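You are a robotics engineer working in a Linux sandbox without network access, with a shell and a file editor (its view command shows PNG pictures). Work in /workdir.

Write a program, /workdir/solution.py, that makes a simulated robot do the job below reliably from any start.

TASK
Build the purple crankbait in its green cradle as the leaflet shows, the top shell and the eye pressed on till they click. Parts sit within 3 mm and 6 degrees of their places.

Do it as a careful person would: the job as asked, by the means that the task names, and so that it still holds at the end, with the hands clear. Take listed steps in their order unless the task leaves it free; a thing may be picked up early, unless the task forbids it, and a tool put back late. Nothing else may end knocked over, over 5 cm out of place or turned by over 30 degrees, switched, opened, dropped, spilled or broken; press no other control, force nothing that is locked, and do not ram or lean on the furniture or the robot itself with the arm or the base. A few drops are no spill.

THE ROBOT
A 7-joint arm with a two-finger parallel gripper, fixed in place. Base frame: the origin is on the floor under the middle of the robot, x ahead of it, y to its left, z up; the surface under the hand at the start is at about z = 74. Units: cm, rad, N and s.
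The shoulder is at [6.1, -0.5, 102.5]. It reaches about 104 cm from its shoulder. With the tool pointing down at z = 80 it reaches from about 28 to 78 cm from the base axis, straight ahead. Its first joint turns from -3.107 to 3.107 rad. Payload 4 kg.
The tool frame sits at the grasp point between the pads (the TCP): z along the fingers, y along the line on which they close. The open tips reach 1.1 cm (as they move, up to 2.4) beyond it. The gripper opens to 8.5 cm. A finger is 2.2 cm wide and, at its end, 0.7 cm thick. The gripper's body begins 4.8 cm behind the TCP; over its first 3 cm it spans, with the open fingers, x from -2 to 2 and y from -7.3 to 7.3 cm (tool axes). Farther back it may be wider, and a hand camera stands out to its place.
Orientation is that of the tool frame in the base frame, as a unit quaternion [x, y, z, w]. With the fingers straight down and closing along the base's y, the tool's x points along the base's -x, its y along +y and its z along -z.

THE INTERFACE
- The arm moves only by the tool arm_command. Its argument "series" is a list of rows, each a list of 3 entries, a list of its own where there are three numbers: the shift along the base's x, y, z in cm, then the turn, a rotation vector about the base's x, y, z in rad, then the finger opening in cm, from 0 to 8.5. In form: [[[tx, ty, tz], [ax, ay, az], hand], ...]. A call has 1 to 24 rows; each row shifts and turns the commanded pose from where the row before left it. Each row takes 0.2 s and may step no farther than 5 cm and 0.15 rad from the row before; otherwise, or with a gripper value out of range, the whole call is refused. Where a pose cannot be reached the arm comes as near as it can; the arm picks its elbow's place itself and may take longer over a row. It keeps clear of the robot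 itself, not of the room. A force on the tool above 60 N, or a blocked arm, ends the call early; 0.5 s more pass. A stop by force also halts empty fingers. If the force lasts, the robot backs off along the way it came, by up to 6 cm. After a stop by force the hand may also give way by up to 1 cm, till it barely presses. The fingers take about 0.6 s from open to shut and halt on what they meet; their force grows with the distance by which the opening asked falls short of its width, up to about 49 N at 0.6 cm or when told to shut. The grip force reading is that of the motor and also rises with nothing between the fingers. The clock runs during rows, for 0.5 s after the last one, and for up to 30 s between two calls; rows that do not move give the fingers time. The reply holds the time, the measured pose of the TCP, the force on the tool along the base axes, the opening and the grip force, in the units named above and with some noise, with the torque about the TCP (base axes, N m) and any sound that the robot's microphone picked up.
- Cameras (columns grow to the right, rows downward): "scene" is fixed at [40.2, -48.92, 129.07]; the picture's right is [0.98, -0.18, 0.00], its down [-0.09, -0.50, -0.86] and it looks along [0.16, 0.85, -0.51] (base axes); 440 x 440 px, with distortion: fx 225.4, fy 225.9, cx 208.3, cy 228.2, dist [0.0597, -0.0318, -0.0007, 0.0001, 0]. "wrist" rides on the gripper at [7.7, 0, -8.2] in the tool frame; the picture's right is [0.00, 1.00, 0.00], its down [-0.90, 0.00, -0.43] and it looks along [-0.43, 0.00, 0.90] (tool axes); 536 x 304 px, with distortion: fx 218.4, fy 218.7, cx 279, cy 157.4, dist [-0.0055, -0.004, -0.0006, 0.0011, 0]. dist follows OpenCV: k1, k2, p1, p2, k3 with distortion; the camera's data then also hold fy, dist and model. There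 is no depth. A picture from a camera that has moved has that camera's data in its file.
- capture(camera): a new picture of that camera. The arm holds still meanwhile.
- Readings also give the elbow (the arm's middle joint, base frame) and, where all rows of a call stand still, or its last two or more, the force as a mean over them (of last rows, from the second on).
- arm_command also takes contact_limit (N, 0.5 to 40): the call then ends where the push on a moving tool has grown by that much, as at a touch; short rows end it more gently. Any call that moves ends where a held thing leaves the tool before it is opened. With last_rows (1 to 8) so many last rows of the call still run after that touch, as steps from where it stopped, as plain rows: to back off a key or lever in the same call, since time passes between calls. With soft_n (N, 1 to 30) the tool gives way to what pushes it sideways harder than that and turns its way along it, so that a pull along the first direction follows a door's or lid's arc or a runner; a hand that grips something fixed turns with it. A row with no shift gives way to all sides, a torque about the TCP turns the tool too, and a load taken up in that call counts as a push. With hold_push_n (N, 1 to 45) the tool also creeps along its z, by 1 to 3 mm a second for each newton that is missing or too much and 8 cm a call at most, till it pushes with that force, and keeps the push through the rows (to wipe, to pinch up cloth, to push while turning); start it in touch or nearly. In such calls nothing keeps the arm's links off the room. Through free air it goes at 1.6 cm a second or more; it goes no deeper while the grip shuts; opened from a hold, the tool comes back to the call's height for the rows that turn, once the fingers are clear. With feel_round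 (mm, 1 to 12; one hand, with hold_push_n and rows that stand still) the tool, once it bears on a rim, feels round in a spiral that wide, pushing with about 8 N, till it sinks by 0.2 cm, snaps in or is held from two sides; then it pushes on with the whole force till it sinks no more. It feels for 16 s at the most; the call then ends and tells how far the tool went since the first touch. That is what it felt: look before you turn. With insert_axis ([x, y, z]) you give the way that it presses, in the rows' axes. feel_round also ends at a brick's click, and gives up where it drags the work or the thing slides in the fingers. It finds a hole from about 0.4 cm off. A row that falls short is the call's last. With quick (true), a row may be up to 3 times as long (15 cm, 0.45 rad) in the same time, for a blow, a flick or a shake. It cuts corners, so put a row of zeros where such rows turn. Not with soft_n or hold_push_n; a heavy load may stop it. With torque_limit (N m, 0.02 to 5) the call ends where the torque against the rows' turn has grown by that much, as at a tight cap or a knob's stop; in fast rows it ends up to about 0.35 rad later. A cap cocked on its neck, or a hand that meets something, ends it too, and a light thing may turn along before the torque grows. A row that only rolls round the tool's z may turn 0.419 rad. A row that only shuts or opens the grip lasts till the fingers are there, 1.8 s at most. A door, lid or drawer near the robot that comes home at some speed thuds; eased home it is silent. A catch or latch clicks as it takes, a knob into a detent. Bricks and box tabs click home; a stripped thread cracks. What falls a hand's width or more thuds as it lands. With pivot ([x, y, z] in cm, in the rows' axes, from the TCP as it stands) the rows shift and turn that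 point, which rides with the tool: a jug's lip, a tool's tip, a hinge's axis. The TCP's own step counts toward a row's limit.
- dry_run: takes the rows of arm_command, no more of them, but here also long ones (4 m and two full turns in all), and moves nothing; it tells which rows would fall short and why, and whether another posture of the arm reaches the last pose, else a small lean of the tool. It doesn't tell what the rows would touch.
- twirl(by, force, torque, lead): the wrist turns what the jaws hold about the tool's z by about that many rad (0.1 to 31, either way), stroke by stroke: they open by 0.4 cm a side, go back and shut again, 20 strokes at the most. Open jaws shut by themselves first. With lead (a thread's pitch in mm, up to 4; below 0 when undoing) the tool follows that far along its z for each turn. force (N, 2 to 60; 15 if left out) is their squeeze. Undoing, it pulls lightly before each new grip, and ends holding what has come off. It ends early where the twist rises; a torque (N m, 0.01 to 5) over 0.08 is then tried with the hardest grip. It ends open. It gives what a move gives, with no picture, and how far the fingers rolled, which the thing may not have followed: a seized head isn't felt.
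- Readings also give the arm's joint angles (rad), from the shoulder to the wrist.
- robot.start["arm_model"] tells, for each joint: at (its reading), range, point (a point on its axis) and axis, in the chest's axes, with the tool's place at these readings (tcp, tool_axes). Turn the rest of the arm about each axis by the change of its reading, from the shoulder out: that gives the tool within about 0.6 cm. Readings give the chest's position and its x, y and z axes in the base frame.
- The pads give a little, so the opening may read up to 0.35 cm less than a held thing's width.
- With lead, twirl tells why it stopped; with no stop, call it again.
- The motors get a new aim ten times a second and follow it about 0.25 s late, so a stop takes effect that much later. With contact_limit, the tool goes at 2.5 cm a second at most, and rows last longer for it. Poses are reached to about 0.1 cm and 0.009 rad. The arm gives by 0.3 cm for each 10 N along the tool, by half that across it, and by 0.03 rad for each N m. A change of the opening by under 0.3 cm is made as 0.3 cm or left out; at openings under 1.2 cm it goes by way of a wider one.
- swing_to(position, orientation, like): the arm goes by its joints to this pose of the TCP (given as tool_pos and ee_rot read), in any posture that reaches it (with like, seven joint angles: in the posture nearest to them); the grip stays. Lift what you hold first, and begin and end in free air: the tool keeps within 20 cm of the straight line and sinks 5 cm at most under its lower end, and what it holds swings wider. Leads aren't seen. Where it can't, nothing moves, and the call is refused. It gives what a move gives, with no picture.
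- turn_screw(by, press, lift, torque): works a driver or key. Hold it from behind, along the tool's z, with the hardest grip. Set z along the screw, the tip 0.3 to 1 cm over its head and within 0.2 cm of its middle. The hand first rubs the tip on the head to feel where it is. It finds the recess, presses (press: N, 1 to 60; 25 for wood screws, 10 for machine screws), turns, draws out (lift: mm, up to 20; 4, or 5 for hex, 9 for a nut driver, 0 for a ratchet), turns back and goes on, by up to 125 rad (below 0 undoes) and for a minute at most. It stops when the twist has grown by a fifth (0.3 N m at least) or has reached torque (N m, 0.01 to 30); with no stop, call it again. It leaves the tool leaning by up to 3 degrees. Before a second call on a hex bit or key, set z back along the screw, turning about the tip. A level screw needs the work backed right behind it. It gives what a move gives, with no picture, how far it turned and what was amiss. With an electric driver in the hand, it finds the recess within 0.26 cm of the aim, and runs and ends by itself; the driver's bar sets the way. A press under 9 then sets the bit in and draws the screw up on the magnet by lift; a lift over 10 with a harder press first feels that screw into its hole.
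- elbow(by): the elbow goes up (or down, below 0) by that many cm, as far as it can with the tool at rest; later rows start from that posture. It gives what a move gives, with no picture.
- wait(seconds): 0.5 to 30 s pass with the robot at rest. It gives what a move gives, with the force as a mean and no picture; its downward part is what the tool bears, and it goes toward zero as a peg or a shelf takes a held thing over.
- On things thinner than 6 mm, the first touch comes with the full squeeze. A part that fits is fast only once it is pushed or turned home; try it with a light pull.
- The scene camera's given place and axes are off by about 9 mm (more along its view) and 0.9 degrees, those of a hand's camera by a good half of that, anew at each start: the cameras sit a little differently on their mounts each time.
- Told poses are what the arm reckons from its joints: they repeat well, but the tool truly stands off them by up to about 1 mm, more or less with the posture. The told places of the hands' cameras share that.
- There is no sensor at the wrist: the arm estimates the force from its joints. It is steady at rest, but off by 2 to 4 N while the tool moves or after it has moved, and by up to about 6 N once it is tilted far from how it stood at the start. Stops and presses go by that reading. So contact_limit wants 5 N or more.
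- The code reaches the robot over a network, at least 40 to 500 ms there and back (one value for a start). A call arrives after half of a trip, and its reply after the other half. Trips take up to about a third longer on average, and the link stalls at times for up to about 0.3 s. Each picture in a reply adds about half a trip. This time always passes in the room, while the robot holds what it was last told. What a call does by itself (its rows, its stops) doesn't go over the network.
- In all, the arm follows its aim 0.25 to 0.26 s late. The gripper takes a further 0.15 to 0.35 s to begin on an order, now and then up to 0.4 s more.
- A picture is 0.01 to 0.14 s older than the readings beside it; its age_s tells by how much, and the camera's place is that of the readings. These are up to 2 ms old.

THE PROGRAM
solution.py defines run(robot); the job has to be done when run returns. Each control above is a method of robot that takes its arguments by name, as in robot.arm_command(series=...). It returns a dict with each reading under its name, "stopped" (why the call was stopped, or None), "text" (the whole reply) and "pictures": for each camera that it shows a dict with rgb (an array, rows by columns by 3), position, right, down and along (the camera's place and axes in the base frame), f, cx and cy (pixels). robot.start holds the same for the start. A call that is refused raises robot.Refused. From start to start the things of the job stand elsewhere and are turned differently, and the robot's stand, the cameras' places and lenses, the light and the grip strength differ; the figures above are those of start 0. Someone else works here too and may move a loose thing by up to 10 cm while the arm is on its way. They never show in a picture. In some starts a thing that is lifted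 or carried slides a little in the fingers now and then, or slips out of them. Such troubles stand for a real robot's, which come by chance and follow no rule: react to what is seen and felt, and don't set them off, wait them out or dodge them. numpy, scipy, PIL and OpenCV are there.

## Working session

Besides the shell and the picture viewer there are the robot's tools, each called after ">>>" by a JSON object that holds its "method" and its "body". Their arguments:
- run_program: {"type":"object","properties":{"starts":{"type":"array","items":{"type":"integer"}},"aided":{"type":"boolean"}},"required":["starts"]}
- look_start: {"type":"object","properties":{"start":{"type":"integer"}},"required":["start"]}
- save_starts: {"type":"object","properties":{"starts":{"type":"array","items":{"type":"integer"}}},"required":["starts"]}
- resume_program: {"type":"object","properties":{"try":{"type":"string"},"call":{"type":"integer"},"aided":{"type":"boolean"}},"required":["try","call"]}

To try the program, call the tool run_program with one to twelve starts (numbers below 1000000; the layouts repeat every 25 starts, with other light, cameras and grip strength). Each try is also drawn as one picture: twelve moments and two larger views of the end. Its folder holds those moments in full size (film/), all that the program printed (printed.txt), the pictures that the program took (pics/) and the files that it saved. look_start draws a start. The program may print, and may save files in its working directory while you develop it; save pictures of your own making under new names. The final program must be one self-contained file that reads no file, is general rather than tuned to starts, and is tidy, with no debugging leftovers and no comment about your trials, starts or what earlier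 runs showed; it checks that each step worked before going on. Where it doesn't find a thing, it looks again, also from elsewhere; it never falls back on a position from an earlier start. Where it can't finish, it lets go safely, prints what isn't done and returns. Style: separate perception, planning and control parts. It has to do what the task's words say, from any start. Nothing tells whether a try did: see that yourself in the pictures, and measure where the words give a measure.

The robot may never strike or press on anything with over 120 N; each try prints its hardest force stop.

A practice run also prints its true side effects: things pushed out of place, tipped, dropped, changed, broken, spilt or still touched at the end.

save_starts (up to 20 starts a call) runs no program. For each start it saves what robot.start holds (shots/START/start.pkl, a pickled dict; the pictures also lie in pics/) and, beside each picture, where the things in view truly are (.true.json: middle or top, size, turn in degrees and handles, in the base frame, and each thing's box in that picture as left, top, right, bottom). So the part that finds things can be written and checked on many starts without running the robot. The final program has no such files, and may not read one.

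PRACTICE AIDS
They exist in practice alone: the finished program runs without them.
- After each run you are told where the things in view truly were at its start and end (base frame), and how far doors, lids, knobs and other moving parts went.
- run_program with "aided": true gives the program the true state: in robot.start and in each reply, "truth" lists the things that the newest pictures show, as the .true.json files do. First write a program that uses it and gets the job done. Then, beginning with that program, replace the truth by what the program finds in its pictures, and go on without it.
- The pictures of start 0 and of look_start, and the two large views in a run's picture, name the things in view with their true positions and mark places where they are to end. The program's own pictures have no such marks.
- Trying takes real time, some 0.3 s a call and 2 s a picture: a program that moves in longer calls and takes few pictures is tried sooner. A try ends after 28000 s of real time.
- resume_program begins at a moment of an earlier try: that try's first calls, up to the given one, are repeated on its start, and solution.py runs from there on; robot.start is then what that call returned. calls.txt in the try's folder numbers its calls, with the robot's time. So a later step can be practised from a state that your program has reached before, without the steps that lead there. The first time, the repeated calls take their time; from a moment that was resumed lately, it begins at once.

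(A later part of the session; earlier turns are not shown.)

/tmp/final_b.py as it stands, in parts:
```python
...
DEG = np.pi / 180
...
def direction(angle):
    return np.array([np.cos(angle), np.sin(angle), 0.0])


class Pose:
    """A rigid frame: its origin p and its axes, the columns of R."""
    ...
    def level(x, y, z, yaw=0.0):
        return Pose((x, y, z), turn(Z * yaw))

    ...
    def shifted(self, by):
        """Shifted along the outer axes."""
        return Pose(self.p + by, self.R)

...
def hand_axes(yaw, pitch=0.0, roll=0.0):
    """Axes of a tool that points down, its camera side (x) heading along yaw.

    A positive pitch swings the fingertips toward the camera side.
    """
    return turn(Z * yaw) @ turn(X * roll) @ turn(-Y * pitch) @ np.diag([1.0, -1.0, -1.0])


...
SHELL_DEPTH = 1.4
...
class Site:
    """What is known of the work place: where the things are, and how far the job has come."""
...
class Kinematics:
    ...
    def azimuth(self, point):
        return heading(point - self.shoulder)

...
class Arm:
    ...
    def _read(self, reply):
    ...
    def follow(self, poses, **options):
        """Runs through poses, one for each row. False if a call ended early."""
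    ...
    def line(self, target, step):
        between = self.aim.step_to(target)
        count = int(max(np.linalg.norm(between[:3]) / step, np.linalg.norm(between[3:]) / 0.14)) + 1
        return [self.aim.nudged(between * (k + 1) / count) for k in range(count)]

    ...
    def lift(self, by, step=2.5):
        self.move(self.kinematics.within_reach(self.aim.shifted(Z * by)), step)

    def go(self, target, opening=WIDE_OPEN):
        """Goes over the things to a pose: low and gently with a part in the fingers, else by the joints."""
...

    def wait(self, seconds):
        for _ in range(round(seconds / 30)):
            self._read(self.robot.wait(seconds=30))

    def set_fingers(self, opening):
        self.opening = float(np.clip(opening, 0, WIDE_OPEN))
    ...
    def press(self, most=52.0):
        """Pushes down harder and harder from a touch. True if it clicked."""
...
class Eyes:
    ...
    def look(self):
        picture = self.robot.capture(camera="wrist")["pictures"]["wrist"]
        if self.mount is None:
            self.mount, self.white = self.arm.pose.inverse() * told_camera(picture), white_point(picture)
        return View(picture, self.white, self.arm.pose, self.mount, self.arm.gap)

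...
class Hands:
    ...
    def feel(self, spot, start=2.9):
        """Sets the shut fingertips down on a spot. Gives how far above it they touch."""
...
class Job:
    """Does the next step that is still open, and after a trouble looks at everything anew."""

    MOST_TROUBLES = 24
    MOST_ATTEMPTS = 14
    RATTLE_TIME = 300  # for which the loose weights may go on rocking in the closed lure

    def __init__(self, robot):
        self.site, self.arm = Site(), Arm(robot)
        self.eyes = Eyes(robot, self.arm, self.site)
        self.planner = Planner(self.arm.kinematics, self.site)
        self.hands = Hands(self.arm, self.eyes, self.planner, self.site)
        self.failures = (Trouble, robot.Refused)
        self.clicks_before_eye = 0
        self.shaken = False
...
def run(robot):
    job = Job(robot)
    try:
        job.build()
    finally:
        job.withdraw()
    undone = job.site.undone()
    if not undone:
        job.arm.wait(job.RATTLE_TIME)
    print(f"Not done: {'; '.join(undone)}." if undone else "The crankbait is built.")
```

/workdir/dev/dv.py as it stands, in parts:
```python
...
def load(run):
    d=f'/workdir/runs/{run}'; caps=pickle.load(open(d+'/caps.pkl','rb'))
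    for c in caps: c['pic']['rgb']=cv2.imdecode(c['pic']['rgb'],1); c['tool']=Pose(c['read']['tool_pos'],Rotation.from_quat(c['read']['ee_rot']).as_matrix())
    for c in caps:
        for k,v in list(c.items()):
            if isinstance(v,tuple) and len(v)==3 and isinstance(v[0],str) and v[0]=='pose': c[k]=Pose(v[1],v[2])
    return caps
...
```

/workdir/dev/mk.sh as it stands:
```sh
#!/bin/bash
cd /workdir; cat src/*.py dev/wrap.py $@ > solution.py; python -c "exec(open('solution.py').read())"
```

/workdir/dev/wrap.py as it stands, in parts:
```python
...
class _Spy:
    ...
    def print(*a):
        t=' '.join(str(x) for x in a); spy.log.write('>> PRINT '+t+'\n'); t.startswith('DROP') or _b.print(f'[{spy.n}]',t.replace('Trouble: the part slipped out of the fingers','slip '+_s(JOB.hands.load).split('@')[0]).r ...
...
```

```bash
cd /workdir && sed -n 1,75p src/65_eyes.py; grep -n "def " src/45_plan.py src/40_kin.py src/10_geometry.py
```

```text
class Eyes:
    """Takes the hand camera to where it sees things, and notes in the site where they are."""

    # Places to look at, from a first guess: the turn round the shoulder and the way outward.
    SWEEP = [(0, 0), (0.3, 10), (-0.3, 10), (0, -15), (0.7, 0), (-0.7, 0), (1.2, 0), (-1.2, 0)]
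    PART_SWEEP = [(0, 0), (0, -22), (0.4, 0), (-0.4, 0), (0, 20), (0.55, -22), (-0.55, -22), (0.8, 0), (-0.8, 0),
                  (0.35, 20), (-0.35, 20), (1.1, -22), (-1.1, -22), (0.7, 20), (-0.7, 20), (1.2, 0), (-1.2, 0)]

    def __init__(self, robot, arm, site):
        self.robot, self.arm, self.site, self.kinematics = robot, arm, site, arm.kinematics
        self.mount = self.white = None
        self.calibrated = False

    def look(self):
        picture = self.robot.capture(camera="wrist")["pictures"]["wrist"]
        if self.mount is None:
            self.mount, self.white = self.arm.pose.inverse() * told_camera(picture), white_point(picture)
        return View(picture, self.white, self.arm.pose, self.mount, self.arm.gap)

    def beside(self, point, aside, outward=0.0):
        """The place on the table that is turned round the shoulder and moved outward from a point."""
        return self.kinematics.place(self.kinematics.azimuth(point) + aside,
                                     self.kinematics.radius(point) + outward, TABLE)

    def toward(self, point, most):
        """A point's azimuth, but at most so far from the cradle's: farther aside there may be walls."""
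        middle = self.kinematics.azimuth(self.site.at[CRADLE].p if self.calibrated else point)
        return np.clip(self.kinematics.azimuth(point), middle - most, middle + most)

    def overview(self, point, height=27):
        """A view of the table round a point, from high up."""
        azimuth, radius = self.toward(point, 0.85), self.kinematics.radius(point)
        place = self.kinematics.place(azimuth, np.clip(radius - height / 3, 40, 64), TABLE + height)
        self.arm.go(Pose(place, hand_axes(azimuth, np.interp(radius, [35, 52], [5, 33]) * DEG)))
        return self.look()

    def table_view(self, point):
        """A view of the table between the robot and the cradle, to the side of a point."""
        azimuth = self.toward(point, 0.2)
        self.arm.go(Pose(self.kinematics.place(azimuth, 45, TABLE + 25), hand_axes(azimuth, 15 * DEG)))
        return self.look()

    def close_views(self, point):
        """Views of a point from three sides; where there is no room for that, from three places in front."""
        azimuth, radius = self.kinematics.azimuth(point), self.kinematics.radius(point)
        over = self.kinematics.place(azimuth, max(radius, 33), max(TABLE + 8.8, point[2] + 5.5))
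        poses = [Pose(over, hand_axes(azimuth + twist)) for twist in (-2, 0, 2)]
        if self.site.by_leaflet(point) or self.kinematics.spare_reach(poses[0]) < -2:
            over = over - max(6, self.site.by_leaflet(point)) * direction(azimuth)
            poses = [Pose(over + aside * direction(azimuth + np.pi / 2), hand_axes(azimuth, 35 * DEG))
                     for aside in (-7, 0, 7)]
        views = []
        for pose in poses[::-1] if self.arm.joints[6] > 0 else poses:
            pose = self.kinematics.within_reach(pose)
            if views:
                self.arm.travel(pose)
            else:
                self.arm.go(pose)
            views.append(self.look())
        return views

    def calibrate(self):
        """Finds the cradle, and measures on it how the hand camera sits."""
        picture = self.robot.start["pictures"]["scene"]
        guesses = CRADLE.guesses(View(picture, white_point(picture)), self.kinematics.place(0, 30, TABLE), 80)
        self.find(CRADLE, guesses[0][1].p if guesses else self.beside(self.arm.pose.p, 0, 20))
        cradle = self.site.at[CRADLE]
        azimuth = self.kinematics.azimuth(cradle.p)
        over = self.kinematics.place(azimuth, self.kinematics.radius(cradle.p) - 2, self.arm.SAFE_Z)
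        side, views = direction(azimuth + np.pi / 2), [self.look()]
        for shift, twist, pitch in [(-11, 0, 25), (11, 0, 25), (0, 0, 0), (0, 120, 0), (0, -120, 0)]:
            self.arm.go(Pose(over + shift * side, hand_axes(azimuth + twist * DEG, pitch * DEG)))
            views.append(self.look())
src/45_plan.py:3:def grip_pose(tips, width, yaw=0.0, pitch=0.0, roll=0.0):
src/45_plan.py:10:def lowest_tip(tool, gap):
src/45_plan.py:14:def pitch_of(axes):
src/45_plan.py:26:    def __init__(self, cost, tool, width, span, hold=None, doubts=0, slack=0.0):
src/45_plan.py:31:def cheapest(grips):
src/45_plan.py:45:    def __init__(self, kinematics, site):
src/45_plan.py:48:    def reaches(self, tool):
src/45_plan.py:54:    def strain(self, tool):
src/45_plan.py:61:    def stand_off(self, tool, back=2.0, up=3.5):
src/45_plan.py:65:    def stand_aside(self, tool):
src/45_plan.py:70:    def tips_on(self, spot, current):
src/45_plan.py:80:    def shell_grips(self, shell, seat):
src/45_plan.py:107:    def _fingers_over(tool, span):
src/45_plan.py:113:    def seating_grip(self, part, seat):
src/45_plan.py:132:    def turning_grip(self, part):
src/45_plan.py:146:    def moving_grip(self, part):
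src/45_plan.py:153:    def surest_grip(self, part, seating):
src/45_plan.py:160:    def _clear_grips(self, part, pinches, poses):
src/45_plan.py:167:    def _grips(self, part, pinch, pose, reliefs):
src/45_plan.py:194:    def _hands_along(line):
src/45_plan.py:201:    def bare_spot(self, view, near, tool):
src/45_plan.py:207:        def cost(spot):
src/40_kin.py:8:    def __init__(self, start):
src/40_kin.py:18:    def azimuth(self, point):
src/40_kin.py:21:    def radius(self, point):
src/40_kin.py:24:    def place(self, azimuth, radius, z):
src/40_kin.py:27:    def stretch(self, pose):
src/40_kin.py:31:    def spare_reach(self, pose):
src/40_kin.py:34:    def spare_bend(self, pose):
src/40_kin.py:41:    def within_reach(self, pose):
src/40_kin.py:50:    def polar(self, pose):
src/40_kin.py:57:    def from_polar(self, values):
src/40_kin.py:60:    def twist(self, pose):
src/40_kin.py:63:    def forward(self, angles):
src/40_kin.py:70:    def posture(self, pose):
src/40_kin.py:83:    def _solve(self, angles, pose, free):
src/10_geometry.py:32:def unit(v):
src/10_geometry.py:36:def turn(vector):
src/10_geometry.py:40:def turn_vector(matrix):
src/10_geometry.py:44:def wrap(angle):
src/10_geometry.py:48:def heading(v):
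src/10_geometry.py:52:def level_distance(a, b):
src/10_geometry.py:56:def direction(angle):
src/10_geometry.py:63:    def __init__(self, p=(0, 0, 0), R=np.eye(3)):
src/10_geometry.py:68:    def level(x, y, z, yaw=0.0):
src/10_geometry.py:71:    def __mul__(self, other):
src/10_geometry.py:74:    def __call__(self, points):
src/10_geometry.py:77:    def inverse(self):
src/10_geometry.py:80:    def shifted(self, by):
src/10_geometry.py:84:    def nudged(self, step):
src/10_geometry.py:88:    def step_to(self, other):
src/10_geometry.py:93:    def distance(self, other):
src/10_geometry.py:96:    def angle(self, other):
src/10_geometry.py:100:    def yaw(self):
src/10_geometry.py:104:def hand_axes(yaw, pitch=0.0, roll=0.0):
src/10_geometry.py:112:def rectangle(x, y, length, width, radius=0.0):
src/10_geometry.py:122:def circle(x, y, radius):
src/10_geometry.py:126:def at_height(outline, z):
src/10_geometry.py:130:def box(xs, ys, zs):
src/10_geometry.py:134:def revolved(profile, axis):
```

```bash
cd /workdir; md5sum solution.py; grep -H -o -E "rock \[[^]]*\]|nball [0-9]" runs/*/printed.txt | sed 's/runs\///; s/\/printed.txt//' | tr '\n' ';' | cut -c1-2500; echo; ls runs | sed 's/_start.*//' | uniq -c | awk '{printf "%s:%s ",$2,$1}'; sed -n 61,80p src/45_plan.py
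```

```text
7b4702170aded3d283e20d6aad2a2dac  solution.py
035_start100:nball 0;035_start101:nball 0;035_start102:nball 2;035_start103:nball 2;035_start104:nball 0;035_start105:nball 0;035_start106:nball 0;035_start108:nball 0;035_start109:nball 2;035_start110:nball 0;035_start111:rock [5, 11, 24, 19, 17, 11, 25, 15, 25, 5, 22];035_start111:nball 2;

003:1 004:1 005:1 006:1 007:6 008:1 009:1 010:1 011:12 012:1 013:1 014:8 015:2 016:1 017:1 018:1 019:1 020:1 021:1 022:12 023:1 024:1 025:2 026:6 027:8 028:1 029:8 030:1 031:1 032:1 033:1 034:1 035:12 036:1 037:12 038:1 039:1 040:6 041:2 042:8 043:2 044:8 045:12 046:12 047:1 048:1 049:1 050:1 051:1     def stand_off(self, tool, back=2.0, up=3.5):
        """A stance from which the hand camera sees what lies at a tool pose."""
        return self.kinematics.within_reach(tool.shifted(Z * up - back * direction(tool.yaw)))

    def stand_aside(self, tool):
        """A stance beside a tool pose, from which the camera sees past a held shell."""
        side = min((tool.R[:, 1], -tool.R[:, 1]), key=lambda side: self.kinematics.radius(tool.p + side))
        return self.stand_off(tool.shifted(6 * side), 3)

    def tips_on(self, spot, current):
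        """The tool's pose with its shut fingertips on a spot, as upright and as little turned as may be."""
        for pitch in np.arange(0, 41, 4) * DEG:
            options = [spot * grip_pose(np.sign(lean) * direction(yaw), 0, yaw, lean)
                       for yaw in (0, np.pi) for lean in {pitch, -min(pitch, 0.45)}]
            options = [tool for tool in options if self.reaches(tool)]
            if options:
                return min(options, key=current.angle)
        raise Trouble("the lure is out of reach")

    def shell_grips(self, shell, seat):
```

```bash
cd /workdir && cat > dev/o_peek.py <<'E'

def _build(self):
    arm=self.arm
    def watch(label,n=8):
        out={}
        for _ in range(n):
            r=SPY.wait(seconds=0.5)
            for i,t in enumerate(r.get('truth') or []):
                out.setdefault((i,t['name']),[]).append((t['tilt'],t['yaw'],*t['centre']))
        print('\n'+label,[n[1][:5] for n in out if n[1][:4] in('lead','ratt')],{k:[x[0] for x in v] for k,v in out.items() if len(set(v))>1})
    lure=Pose.level(38.6,57.5,77.2,126*DEG)
    az=arm.kinematics.azimuth(lure.p); seen=set()
    for dz,tw,back in [(12,0,0),(12,0,4),(12,0,8),(12,1,2),(12,2,0),(12,-1,2),(12,-2,0),(18,0,5),(24,0,10),(8,0,3),(8,1.5,0),(8,-1.5,0)]:
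        arm.go(Pose(lure.p+dz*Z-back*direction(az),hand_axes(az+tw)))
        self.eyes.look()
        names=tuple(t['name'] for t in SPY.truth if t['name'][:4] in('lead','ratt'))
        if names not in seen: watch(str((dz,tw,back))); seen.add(names)
Job.build=_build
Site.undone=lambda self:['x']
E
dev/mk.sh dev/o_peek.py
```

```text
(no output)
```

>>> {"method": "resume_program", "body": {"try": "046_start213", "call": 483, "aided": true}}

```text
start 213: the program ran to its end; ended at 895 s after 38 calls; force stops 0; side effects: none; picture: runs/052_start213/film.png
truly, at the start (base frame, cm): lure cradle middle [38.5, 57.3, 75.2], turned 126.0 degrees; open lure shell middle [8.7, 81.9, 76.6], turned 70.0 degrees; rattle ball middle [48.2, 38.8, 76.5], turned 36.0 degrees; rattle ball middle [51.1, 34.8, 76.5], turned 36.0 degrees; rattle ball middle [54.1, 30.7, 76.5], turned 36.0 degrees; lead ballast middle [58.1, 45.9, 76.7], turned 36.0 degrees; lead ballast middle [61.1, 41.9, 76.7], turned 36.0 degrees; brass swivel middle [52.7, 42.0, 76.5], turned 36.0 degrees; brass swivel middle [55.6, 38.0, 76.5], turned 36.0 degrees; brass swivel middle [58.6, 33.9, 76.5], turned 36.0 degrees; diving lip middle [65.8, 37.3, 77.2], turned 36.0 degrees; top lure shell middle [22.5, 83.5, 76.5], turned -71.0 degrees; crankbait eye middle [58.2, 28.7, 76.3], turned -54.0 degrees
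truly, at the end (base frame, cm): lure cradle middle [38.6, 57.3, 75.2], turned 126.0 degrees; open lure shell middle [38.6, 57.5, 76.7], turned 126.0 degrees; brass swivel middle [43.2, 50.8, 77.2], turned -55.0 degrees; brass swivel middle [41.1, 57.9, 77.2], turned 35.0 degrees; diving lip middle [45.5, 52.8, 77.2], turned -10.0 degrees; top lure shell middle [38.6, 57.5, 77.9], turned 126.0 degrees; crankbait eye middle [42.0, 52.3, 78.6], turned 36.0 degrees; crankbait leaflet middle [58.3, 78.1, 87.3], turned -45.0 degrees; fittings board middle [57.5, 38.2, 75.2], turned -54.0 degrees; shell board middle [17.8, 81.9, 75.3], turned -71.0 degrees
[10] 
(12, 0, 0) [] {}; [38] Not done: x.;
```

```bash
cd /workdir && cp /tmp/final_b.py solution.py && md5sum solution.py
```

```text
7b4702170aded3d283e20d6aad2a2dac  solution.py
```

```bash
cd /workdir && cat > dev/t20.py <<'E'
import pickle,glob,sys
for f in sorted(glob.glob('runs/0*/caps.pkl')):
    if f[5:8] not in sys.argv[1:]: continue
    try: caps=pickle.load(open(f,'rb'))
    except Exception as e: continue
    out=[];last=None
    for c in caps:
        t=c.get('truth') or []
        sh=[x for x in t if x['name'] in('open lure shell','lure cradle')]
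        if not sh: continue
        s=sh[0]['centre']
        lead=[x for x in t if 'lead' in x['name'] and abs(x['centre'][2]-77.2)<0.11 and (x['centre'][0]-s[0])**2+(x['centre'][1]-s[1])**2<25]
        if not lead: continue
        tag=c.get('tag','').split('/')[0].replace('seat_fitting ','').split(' ')[-1][:7]
        if tag!=last: out.append('|'+tag[:5]); last=tag
        v=[(x['tilt']%30)-15 for x in lead]
        out.append('.' if max(map(abs,v))<=1 else '('+','.join(map(str,v))+')')
    if out: print(f[5:-9],''.join(out)[:330])
E
python dev/t20.py 035 029 022
```

```text
022_start0 |balla..|ball(1,-9)(1,-9)(1,-8)(1,-8)(2,-4)(2,-4)|swive(3,-3)(3,-3)(3,-4)(3,-4)(3,-4)(3,-4)(3,-4)(0,-4)(0,-4)(0,-4)(0,-4)|surve(0,-4)(0,-4)(0,-4)(0,-4)(0,-4)(0,-4)|swive(0,-4)(0,-4)(0,-4)(0,-4)(0,-4)(0,-4)(0,-4)(0,-4)(0,-4)|lip(0,-4)(0,-4)(1,-3)(1,-3)(1,-3)|fitti(1,-3)|lay_t(1,-3)(1,-3)|surve(1,-3)(1,-3)(1,-3)(1,-3)(1,-3)(1,-3)|
022_start10 |balla(-7)(-7)|ball(-4)(-4,0)(-4,0)(-4,0)|swive(-4)(-4)(-4,-4)(-4,-4)(-4,-4)|surve(-4)(-4)(-4,-4)(-4,-4)(-4,-4)(-4,-4)|swive(-4,-4)(-4,-4)(-4)(-4,-4)...|surve......|swive...|surve......|swive.|surve......|swive.|surve......|swive.|surve......|swive.|surve......|swive.|surve......|swive.|surve......|swive.|surve......|swive.|surv
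022_start11 |balla..|ball(-2,0)(-2,0)(-4,2)(-4,2)(-4,1)(-4,1)|swive(-4,2)(-4,2)(-3,2)(-3,2)(-3,2)(-3,2)(-3,2)(-2,-1)(-2,-1)(-2,-1)(-2,-1)(-2,-1)(-2,-1)(-2,-1)(-2,-1)|lip(-2,-1)(-2,-1)(-2,-1)(-2,-1)(-2,-1)|fitti(-2,-1)|lay_t(-2,-1)(-2,-1)(-2,-1)(-2,-1)(0,4)|eye.....|press...|end...
022_start12 |balla..|ball....|swive............|surve......|lip........|fitti.|lay_t.|surve......|fitti.|lay_t.
022_start13 |balla..|ball(-13)(-13,0)(-13,-4)(-13,-4)|swive(-3)(-3)(-3,-4)(-3,-4)(-3,-4)(-3,-4).......|lip....|fitti.|lay_t..
022_start2 |balla..|ball(0,-14)(0,-14)(1,-13)(1,-13)(1,-13)(1,-13)|swive..(2,-2)(2,-2)(2,-2)(2,-2)(2,-2)........|lip.....|fitti.|lay_t.....|eye.....|press...|end...
022_start4 |balla..|ball..(2,1)(2,1)|swive(0,-5)(0,-5)(0,-5)(0,-5).(0,-5)......|lip....|fitti.|lay_t..
022_start5 |balla(-11)(-11)|ball(-8,0)(-8,0)....|swive...............|lip.....|fitti.|lay_t.........|eye.....|press...|end...
022_start6 |balla.|ball(-9)(-9,-4)(-9,-4)|swive(-9,-4)(-9,-4)(-9,-4)|surve(-9,-4)(-9,-4)(-9,-4)(-9,-4)(-9,-4)(-9,-4)|swive(-9,-4)|surve(-9)(-9,-4)(-9,-4)(-9,-4)(-9,-4)(-9,-4)(-9)(-9,-4)(-9,-4)(-9,-4)(-9,-4)(-9,-4)(-9)(-9,-4)(-9,-4)(-9,-4)(-9,-4)(-9,-4)(-9)(-9,-4)(-9,-4)(-9,-4)(-9,-4)(-9,-4)(-9)(-9,-4)(-9,-4)(-9,-4)(-9,-4)(-9,-4)(-9)(-9,-4)
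022_start7 |balla..|ball(-12).(0,-12)(0,-12)|swive(0,-9).(0,-5)(0,-5)(0,-5)(0,-5)(0,-2)(0,-2)(0,-2)(-2)(-4)(-4)(0,-4)|lip(0,-4)(0,-4)(0,-4).|fitti(0,-4)|lay_t(0,-4)(0,-4)
022_start8 |surve(-4)(-4)(-4)(-4)(-4)(-4)|balla(-4)(-4)(-4)(-4)(-4)(-6)(-6)(-6).|ball(-5)(-7,-1)(-8,-3)|swive(-9,-3)(-9,-3)(-9,-3)(-9,-3)........|lip....|fitti.|lay_t.
022_start9 |balla(-3)|ball...|swive...........|lip....|fitti.|lay_t.
029_start18 |balla(-11)|surve(-11)(-11)(-11)(-11)(-11)(-11)|balla(-11)(-11)(-11)|surve..(-10,0)(-10,0)(-10,0)(-10,0)(-10,0)(-10,0)|ball(-10,0)(-10,0)(-10,0)(-10,0).|surve........|ball..|swive.|surve........|swive....(-6,0)(-6,0)(-6,0)(-6,0)...|surve........|swive.....|surve........|lip......|fitti.|surve............|fitti.............|lay_t
029_start20 |balla.|surve........|balla.............|ball..(3,0)(3,0).|surve........|ball....|swive.|surve........|swive....(6,0)(6,0)(6,0)(6,0)|surve(6,0)(6,0)(6,0)(6,0)(6,0)(6,0)(6,0)(6,0)|swive(6,0)(6,0)(6,0)(6,0)(3,0)(3,0)(3,0)(3,0)(3,0)(3,-1)(3,-1)(3,-1)|lip(3,-1)|surve(3,-1)(3,-1)(3,-1)(3,-1)(3,-1)(3,-1)(3,-1)(3,-1)|lip(3,-1)(3,-1)(3,
029_start22 |balla.|surve......|balla.........|surve......|ball.....|surve......|ball....|swive....|surve......|swive...........|surve......|lip.......|fitti.|lay_t.|surve.........|fitti.............|lay_t.
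029_start23 |balla..|ball.|surve........|ball........|surve........|ball.....|surve........|ball........|surve........|ball......|swive.|surve........|swive............|surve........|swive............|lip.|surve........|lip.........|surve........|lip....|surve........|lip........|surve........|lip.........|surve........|lip................|
029_start25 |balla.|ball...|swive.(-2,0)(-2,0)(-2,0)(-2,0)......|surve........|lip.....|fitti.|lay_t.|surve........|fitti.|lay_t..
029_start26 |surve....|balla...(-3)|ball.(-4,0).(-4,0).|surve..(-4,0)(-4,0)..(-4,0)(-4,0)|ball(-4,0).(-4,0)(-3,0).(-3,0)(10)|swive(4)|surve(4)(4)(-3,4)(-3,4)(4)(4)(-3,4)(-3,4)|swive(-3,4)(-3,4)(-3,4)(-3,4)(-3,4)(-3,4)(-3,4)(-3,4)(-3,4)(-3,4)(-3,4)(-3,4)|surve(4)(4)(-3,4)(-3,4)(4)(4)(-3,4)(-3,4)|swive(-3,4)(-3,4)(-3,4)(-3,4)(-3,4)(-3,4)(4)|s
029_start27 |balla(-14)(-14)|ball(-11,0)|surve(-11,0)(-11,0)(-11,0)(-11,0)(-11,0)(-11,0)(-11,0)(-11,0)|ball(-11,0)(-11,0)(-11,0)(-11,0)(-6,-2)|surve(-6,-2)(-6,-2)(-6,-2)(-6,-2)(-6,-2)(-6,-2)(-6,-2)(-6,-2)|ball(-6,-2)(-6,-2)(-6,-2)(-6,-2)(-6,-2)|swive(-4,-2)(-4,-2)(-2,-3)(-2,-3)(-2,-3)(-2,-3)|surve(-2,-3)(-2,-3)(-2,-3)(-2,-3)(-2,-3)(-2,-3)(-
029_start28 |balla.|surve........|balla....|ball.|surve........|ball........|swive.|surve........|swive........|surve........|swive...........|lip.|surve........|lip....|surve........|lip................|fitti.|lay_t.|surve........|fitti.|lay_t....(-13,0)|eye(-13,0)|surve(-13,0)(-13,0)(-13,0)(-13,0)(-13,0)(-13,0)|eye(-13,0)(-13,0)(-13,0)(-1
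035_start100 |balla.|ball(-3)(-3,0)(-3,0)|swive(-2)(-2,-3)(-2,-3)(-2,-3)(-2,-3).......|lip....|fitti.|lay_t..
035_start101 |balla.|ball(-8,0)(-6,-5)(-7,-4)|swive(-6,-5)(-6,-5)(-6,-5)(-6,-5).......|lip.(-5,0)(-5,0)(-5,0)|fitti(-5,0)|lay_t(-5,0)
035_start102 |balla..|ball..(0,-4)(0,-4)(0,-6)(0,-6)|swive(0,-6)(0,-6)(0,-6)(0,-6)(0,-6)(0,-6)(0,-6)........|lip...........|fitti.|lay_t.....|eye.....|press...|end...........
035_start103 |balla..|ball..(0,-4)(0,-4)(0,-4)(0,-4)|swive(0,-4)(0,-4)(0,-3)(0,-3)(0,-3)(0,-3)(0,-3)........|lip.....|fitti....|lay_t.....|eye.....|press...|end...........
035_start104 |balla..|ball..(0,-4).|swive......(0,-8)(0,-8)(0,-8).(0,-7)(0,-7)(0,-7)|lip(0,-7)(0,-7)(0,-7).|fitti(0,-7)|lay_t(0,-7)(0,-7)
035_start105 |balla.|ball(-6,0)(-8,0)(-10,0)|swive(-10,0)(-10,0)(-10,-7)(-10,-7)(-10,-7)(-10,-7)......|lip.(-7,0)(-7,0)(-7,0)|fitti(-7,0)|lay_t(-7,0)(-7,0)
035_start106 |balla.|ball..(-9,0)|swive.(-8,0)(-8,0)(-8,0)(-8,0)......|lip....|fitti.|lay_t.|surve...........|fitti.............|lay_t.
035_start107 |balla..|ball(-5)..(0,-4)|swive.|surve........|swive......|surve........|swive............................|surve........|swive............................(-4,-3)(-4,-3)(-4,-3)(-4,-3)(-4,-3)(-4,-3)(-4,-3)(-4,-3)(-4,-3)(-4,-3)(-4,-3)(-4,-3)(-4,-3)(-4,-3)(-4,-3)(-4,-3)(-3)(-4,-3)(-4,-3)(-4)(-4,-3)(-4,-3)(-4,-3)(-4,-3)(-4,-3)(-4,-3)
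035_start108 |balla(-8)|ball(-5)(-4,0)(-9,-4)|swive(-4)(-10,-4)(-10,-4)(-10,-4)(-10,-4)....(1,-2)(1,-2)(-2)|lip(1,-2)(1,-2)(1,-2)(1,-2)|fitti(1,-2)|lay_t(1,-2)
035_start109 |balla..|ball(-3,0)(-3,0)(-2,0)(-2,0)..|swive...............|lip.....|fitti.|lay_t.....|eye..(-2,-1)(-2,-1)(-2,-1)|press(-2,-2)(-2,-2)(-2,-2)|end(-2,-2)(-2,-2)(-2,-2)(-2,-2)(-2,-2)(-2,-2)(-2,-2)(-2,-2)(-2,-2)(-2,-2)(-2,-2)
035_start110 |balla..|ball(-3)(-3,0)(-4,0)(-4,0)|swive(-4,0)(-4)(-4)(-4,0)(-4,0)(-4)(-4,0)(0,-4)(0,-4)(0,-4).(0,-4)(0,-4)(0,-4)|lip(0,-4)(-1,-4)(-1,-4)(-1,-4)|fitti(-1,-4)|lay_t(-4)(-1,-4)
035_start111 |balla..|ball......|swive...............|lip.....|fitti.|lay_t....(6,-8)|eye(6,-8)(6,-10)(0,-9)(0,-6)(0,-7)|press(0,-10)(0,-2)(0,-4)|end(0,-10)(0,-4)(0,9)(0,4)(0,2)(0,-4)(0,10).(0,10)(0,-10)(0,7)
```

```bash
cd /workdir && cat > dev/o_calm2.py <<'E'

def _build(self):
    arm,hands=self.arm,self.hands
    arm.opening=0
    def watch(label,n=5):
        SPY.wait(seconds=3); out=[]
        for _ in range(n):
            r=SPY.wait(seconds=0.5); out.append([t['tilt'] for t in r.get('truth') or [] if 'lead' in t['name']])
        _b.print(label,' '.join('R%d'%np.ptp(a) if np.ptp(a)>1 else str(a[0]) for a in np.array(out).T),end=' | ')
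    self.eyes.look(); watch('start')
    lure=Pose.level(40.7,-45.6,77.2,105*DEG)
    for rep in range(4):
        hands.feel(lure*Pose((-0.6,0,SHELL_DEPTH))); top=arm.aim
        arm.press(48); watch('hard')
    for name,way in [('+y',lure.R[:,1]),('-y',-lure.R[:,1]),('+x',lure.R[:,0]),('-x',-lure.R[:,0])]*3:
        hands.feel(lure*Pose((-0.6,0,SHELL_DEPTH)),1.0); top=arm.aim
        arm.follow(arm.line(top.shifted(0.25*way),0.1)); arm.lift(1); watch(name)
Job.build=_build
Site.undone=lambda self:['x']
E
dev/mk.sh dev/o_calm2.py; tail -40 runs/035_start111/calls.txt | head -22 | tr '\n' ';'
```

```text
384 640.3 s arm_command;385 644.5 s swing_to;386 646.1 s arm_command;387 647.0 s arm_command;388 651.5 s arm_command;389 652.4 s arm_command;390 653.3 s arm_command;391 654.1 s arm_command;392 655.2 s arm_command;393 656.1 s arm_command;394 657.2 s arm_command;395 660.3 s swing_to;396 661.9 s arm_command;397 662.1 s capture;398 666.2 s arm_command;399 666.4 s capture;400 670.6 s arm_command;401 670.8 s capture;402 672.8 s arm_command;403 673.0 s capture;404 703.8 s wait;405 703.9 s capture;
```

>>> {"method": "resume_program", "body": {"try": "035_start111", "call": 402, "aided": true}}

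```text
start 111: the program ran to its end; ended at 1015 s after 231 calls; force stops 1, the hardest at 62 N; side effects: crankbait does not stay where it was left; picture: runs/053_start111/film.png
truly, at the start (base frame, cm): lure cradle middle [40.5, -45.5, 75.2], turned 105.0 degrees; open lure shell middle [55.5, -20.4, 76.6], turned 71.0 degrees; rattle ball middle [18.7, -57.3, 76.5], turned -45.0 degrees; rattle ball middle [15.2, -60.8, 76.5], turned -45.0 degrees; rattle ball middle [11.7, -64.4, 76.5], turned -45.0 degrees; lead ballast middle [27.4, -65.8, 76.7], turned -45.0 degrees; lead ballast middle [23.9, -69.4, 76.7], turned -45.0 degrees; brass swivel middle [22.6, -61.1, 76.5], turned -45.0 degrees; brass swivel middle [19.1, -64.7, 76.5], turned -45.0 degrees; brass swivel middle [15.6, -68.3, 76.5], turned -45.0 degrees; diving lip middle [20.2, -74.9, 77.2], turned -45.0 degrees; top lure shell middle [63.7, -31.6, 76.5], turned -126.0 degrees; crankbait eye middle [10.4, -68.8, 76.3], turned -135.0 degrees; fittings board middle [19.6, -66.6, 75.2], turned -135.0 degrees
truly, at the end (base frame, cm): lure cradle middle [40.5, -45.5, 75.2], turned 105.0 degrees; brass swivel middle [43.3, -46.1, 77.2], turned 16.0 degrees; brass swivel middle [38.6, -37.8, 77.2], turned 106.0 degrees; diving lip middle [45.7, -52.3, 77.2], turned -28.0 degrees; top lure shell middle [40.8, -45.6, 77.9], turned 105.0 degrees; crankbait eye middle [42.2, -51.6, 78.6], turned -165.0 degrees; crankbait leaflet middle [60.5, -65.3, 87.3], turned -135.0 degrees; shell board middle [59.6, -28.6, 75.3], turned -126.0 degrees; fittings board middle [19.6, -66.6, 75.2], turned -134.0 degrees
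start 15 R16 | hard 15 R4 | hard 15 R19 | hard 15 R18 | hard 15 R19 | +y 15 R16 | -y 15 R16 | +x 15 R17 | -x 15 R17 | +y 15 R20 | -y 15 R12 | +x 15 R19 | -x 15 R14 | +y 15 R20 | -y 15 R19 | +x 15 R20 | -x 15 R20 | [231] Not done: x.;
```

```bash
cd /workdir && cp /tmp/final_b.py solution.py && md5sum solution.py
```

```text
7b4702170aded3d283e20d6aad2a2dac  solution.py
```

```bash
cd /workdir && for r in runs/028* runs/03[0-4]_*; do echo "== $r  $(wc -l < $r/calls.txt) $(tail -1 $r/calls.txt)"; cut -c1-420 $r/printed.txt | head -24; done
```

```text
== runs/028_start17  176 176 282.9 s arm_command
[15] [ 27.79 -61.32  74.1 ] y-88 p-0 r-0
[65] -1 0 1.56:-0.10 1.41:-0.11 1.24:-0.11 1.22:-0.10 0.96:0.48 0.91:0.51 0.80:0.49 0.71:0.53 0.57:0.53
[97] -1 2 1.48:-0.11 1.30:-0.11 1.21:-0.10 1.06:-0.11 1.00:1.09 0.88:1.09
[146] 1 0 1.63:-0.11 1.42:-0.12 1.27:-0.12 1.26:-0.10 1.00:0.49 0.89:0.50 0.76:0.50 0.70:0.50 0.63:0.53
[175] 1 2 1.44:-0.11 1.34:-0.12 1.23:-0.10 1.11:-0.11 1.00:1.08 0.90:1.08
[176] Not done: the open shell is not in the cradle; one ballast is not in its seat; one ballast is not in its seat; one rattle ball is not in its seat; one rattle ball is not in its seat; one rattle ball is not in its seat; one swivel is not in its seat; one swivel is not in its seat; one swivel is not in its seat; one diving lip is not in its seat; one eye is not in its seat; the top shell is not pressed on; the ey
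== runs/030_start0  69 69 174.2 s arm_command
[31] cradle r 62.6440854657066; [31] 
 -40 0 True 0.40 64.5; [35] tip 0.04 body 2.00 stopped in row 13: the force on the tool changed by as much ; [35] 
 -44 0 True 0.28 66.3; [40] tip 0.02 body 1.07 stopped in row 13: the force on the tool changed by as much ; [40] 
 -48 0 False 0.17 68.0; [45] tip 0.67 body 1.01 stopped in row 8: the force on the tool changed by as much a; [45] 
 -52 0 False 0.04 69.6; [47] the arm fell short of a pose; [47] 
 62 0 False 0.57 29.1; [50] tip 2.39 body 3.84 stopped in row 21: the force on the tool changed by as much ; [50] 
 66 0 False 0.43 29.1; [54] tip 2.39 body 3.59 stopped in row 21: the force on the tool changed by as much ; [54] 
 70 0 False 0.29 29.4; [58] tip 2.41 body 3.35 stopped in row 21: the force on the tool changed by as much ; [58] 
 66 1.2 True 0.80 50.2; [63] tip 1.24 body 2.43 stopped in row 5: the force on the tool changed by as much a; [63] 
 70 1.2 True 0.73 51.0; [68] tip 1.24 body 2.12 stopped in row 6: the force on the tool changed by as much a; [69] Not done: x.; 
== runs/031_start0  65 65 172.4 s arm_command
[31] cradle r 62.64117602154223; [31] 
 64 1.5 True 0.68 53.8; [35] tip 0.04 body 1.38 stopped in row 12: the force on the tool changed by as much ; [35] 
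 68 1.5 True 0.61 54.8; [40] tip 0.02 body 1.08 stopped in row 13: the force on the tool changed by as much ; [40] 
 72 1.5 True 0.55 55.9; [45] tip 0.63 body 1.47 stopped in row 8: the force on the tool changed by as much a; [45] 
 76 1.5 True 0.48 56.9; [50] tip 1.41 body 1.92 stopped in row 4: the force on the tool changed by as much a; [50] 
 80 1.5 True 0.42 58.0; [54] tip 2.23 body 2.32 stopped in row 21: the force on the tool changed by as much ; [54] 
 72 -1.5 True 0.55 55.9; [59] tip 0.61 body 1.44 stopped in row 9: the force on the tool changed by as much a; [59] 
 76 -1.5 True 0.48 56.9; [64] tip 1.35 body 1.90 stopped in row 4: the force on the tool changed by as much a; [65] Not done: x.; 
== runs/032_start0  1295 1295 3160.2 s arm_command
[50] the part slipped out of the fingers; [137] the fingers shut to 0.93 cm on a part 1.30 cm wide; [511] the fingers shut to 0.52 cm on a part 1.30 cm wide; [534] the part slipped out of the fingers; [674] the fingers shut to 0.81 cm on a part 1.30 cm wide; [697] the fingers shut to 0.87 cm on a part 1.30 cm wide; [718] the fingers shut to 0.96 cm on a part 1.30 cm wide; [737] the fingers shut to 0.84 cm on a part 1
  File "solution.py", line 2169, in run
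    try: _run(spy)
         ~~~~^^^^^
  File "solution.py", line 2084, in run
    job.build()
    ~~~~~~~~~^^
  File "solution.py", line 2190, in _build
    grip.goal=Pose(R=hand_axes(0,p*DEG)@grip.hold.R)
                                        ^^^^^^^^^
AttributeError: 'NoneType' object has no attribute 'hold'

== runs/033_start0  2221 2221 5027.8 s arm_command
[1016] slipped out of t; [1134] slipped out of t; [1633] slipped out of t; [1946] rs shut to 0.29 ; [2220] {}; [2221] Not done: x.; 
== runs/034_start0  1380 1380 3194.6 s arm_command
[101] slipped out of t; [1379] {(0.9, 0.25, -42): [49, 49, 49, 49, 49, 49, 90], (0.9, 0.25, -20): [90, 180, 90, 'slipped', 90, 49, 'ell sho'], (0.78, 0.2, -20): [90, 'slipped', 90, 89, 90, 90, 'ell sho']}; [1380] Not done: x.; 
```

```bash
cd /workdir && python - <<'E'
def sub(f,a,b=''):
    s=open(f).read(); assert s.count(a)==1,(f,a); open(f,'w').write(s.replace(a,b))
sub('src/80_job.py','    RATTLE_TIME = 300  # for which the loose weights may go on rocking in the closed lure\n')
sub('src/80_job.py','    if not undone:\n        job.arm.wait(job.RATTLE_TIME)\n')
sub('src/60_arm.py','''    def wait(self, seconds):
        for _ in range(round(seconds / 30)):
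            self._read(self.robot.wait(seconds=30))

''')
E
cat src/*.py > solution.py && python -c "exec(open('solution.py').read())" && diff /tmp/final_b.py solution.py; grep -n "\.wait(\|RATTLE_TIME" solution.py; cp solution.py /tmp/final_c.py; md5sum solution.py
```

```text
1477,1480d1476
<     def wait(self, seconds):
<         for _ in range(round(seconds / 30)):
<             self._read(self.robot.wait(seconds=30))
< 
1905d1900
<     RATTLE_TIME = 300  # for which the loose weights may go on rocking in the closed lure
2106,2107d2100
<     if not undone:
<         job.arm.wait(job.RATTLE_TIME)
8269173c4841694c3d5348c614c23196  solution.py
```

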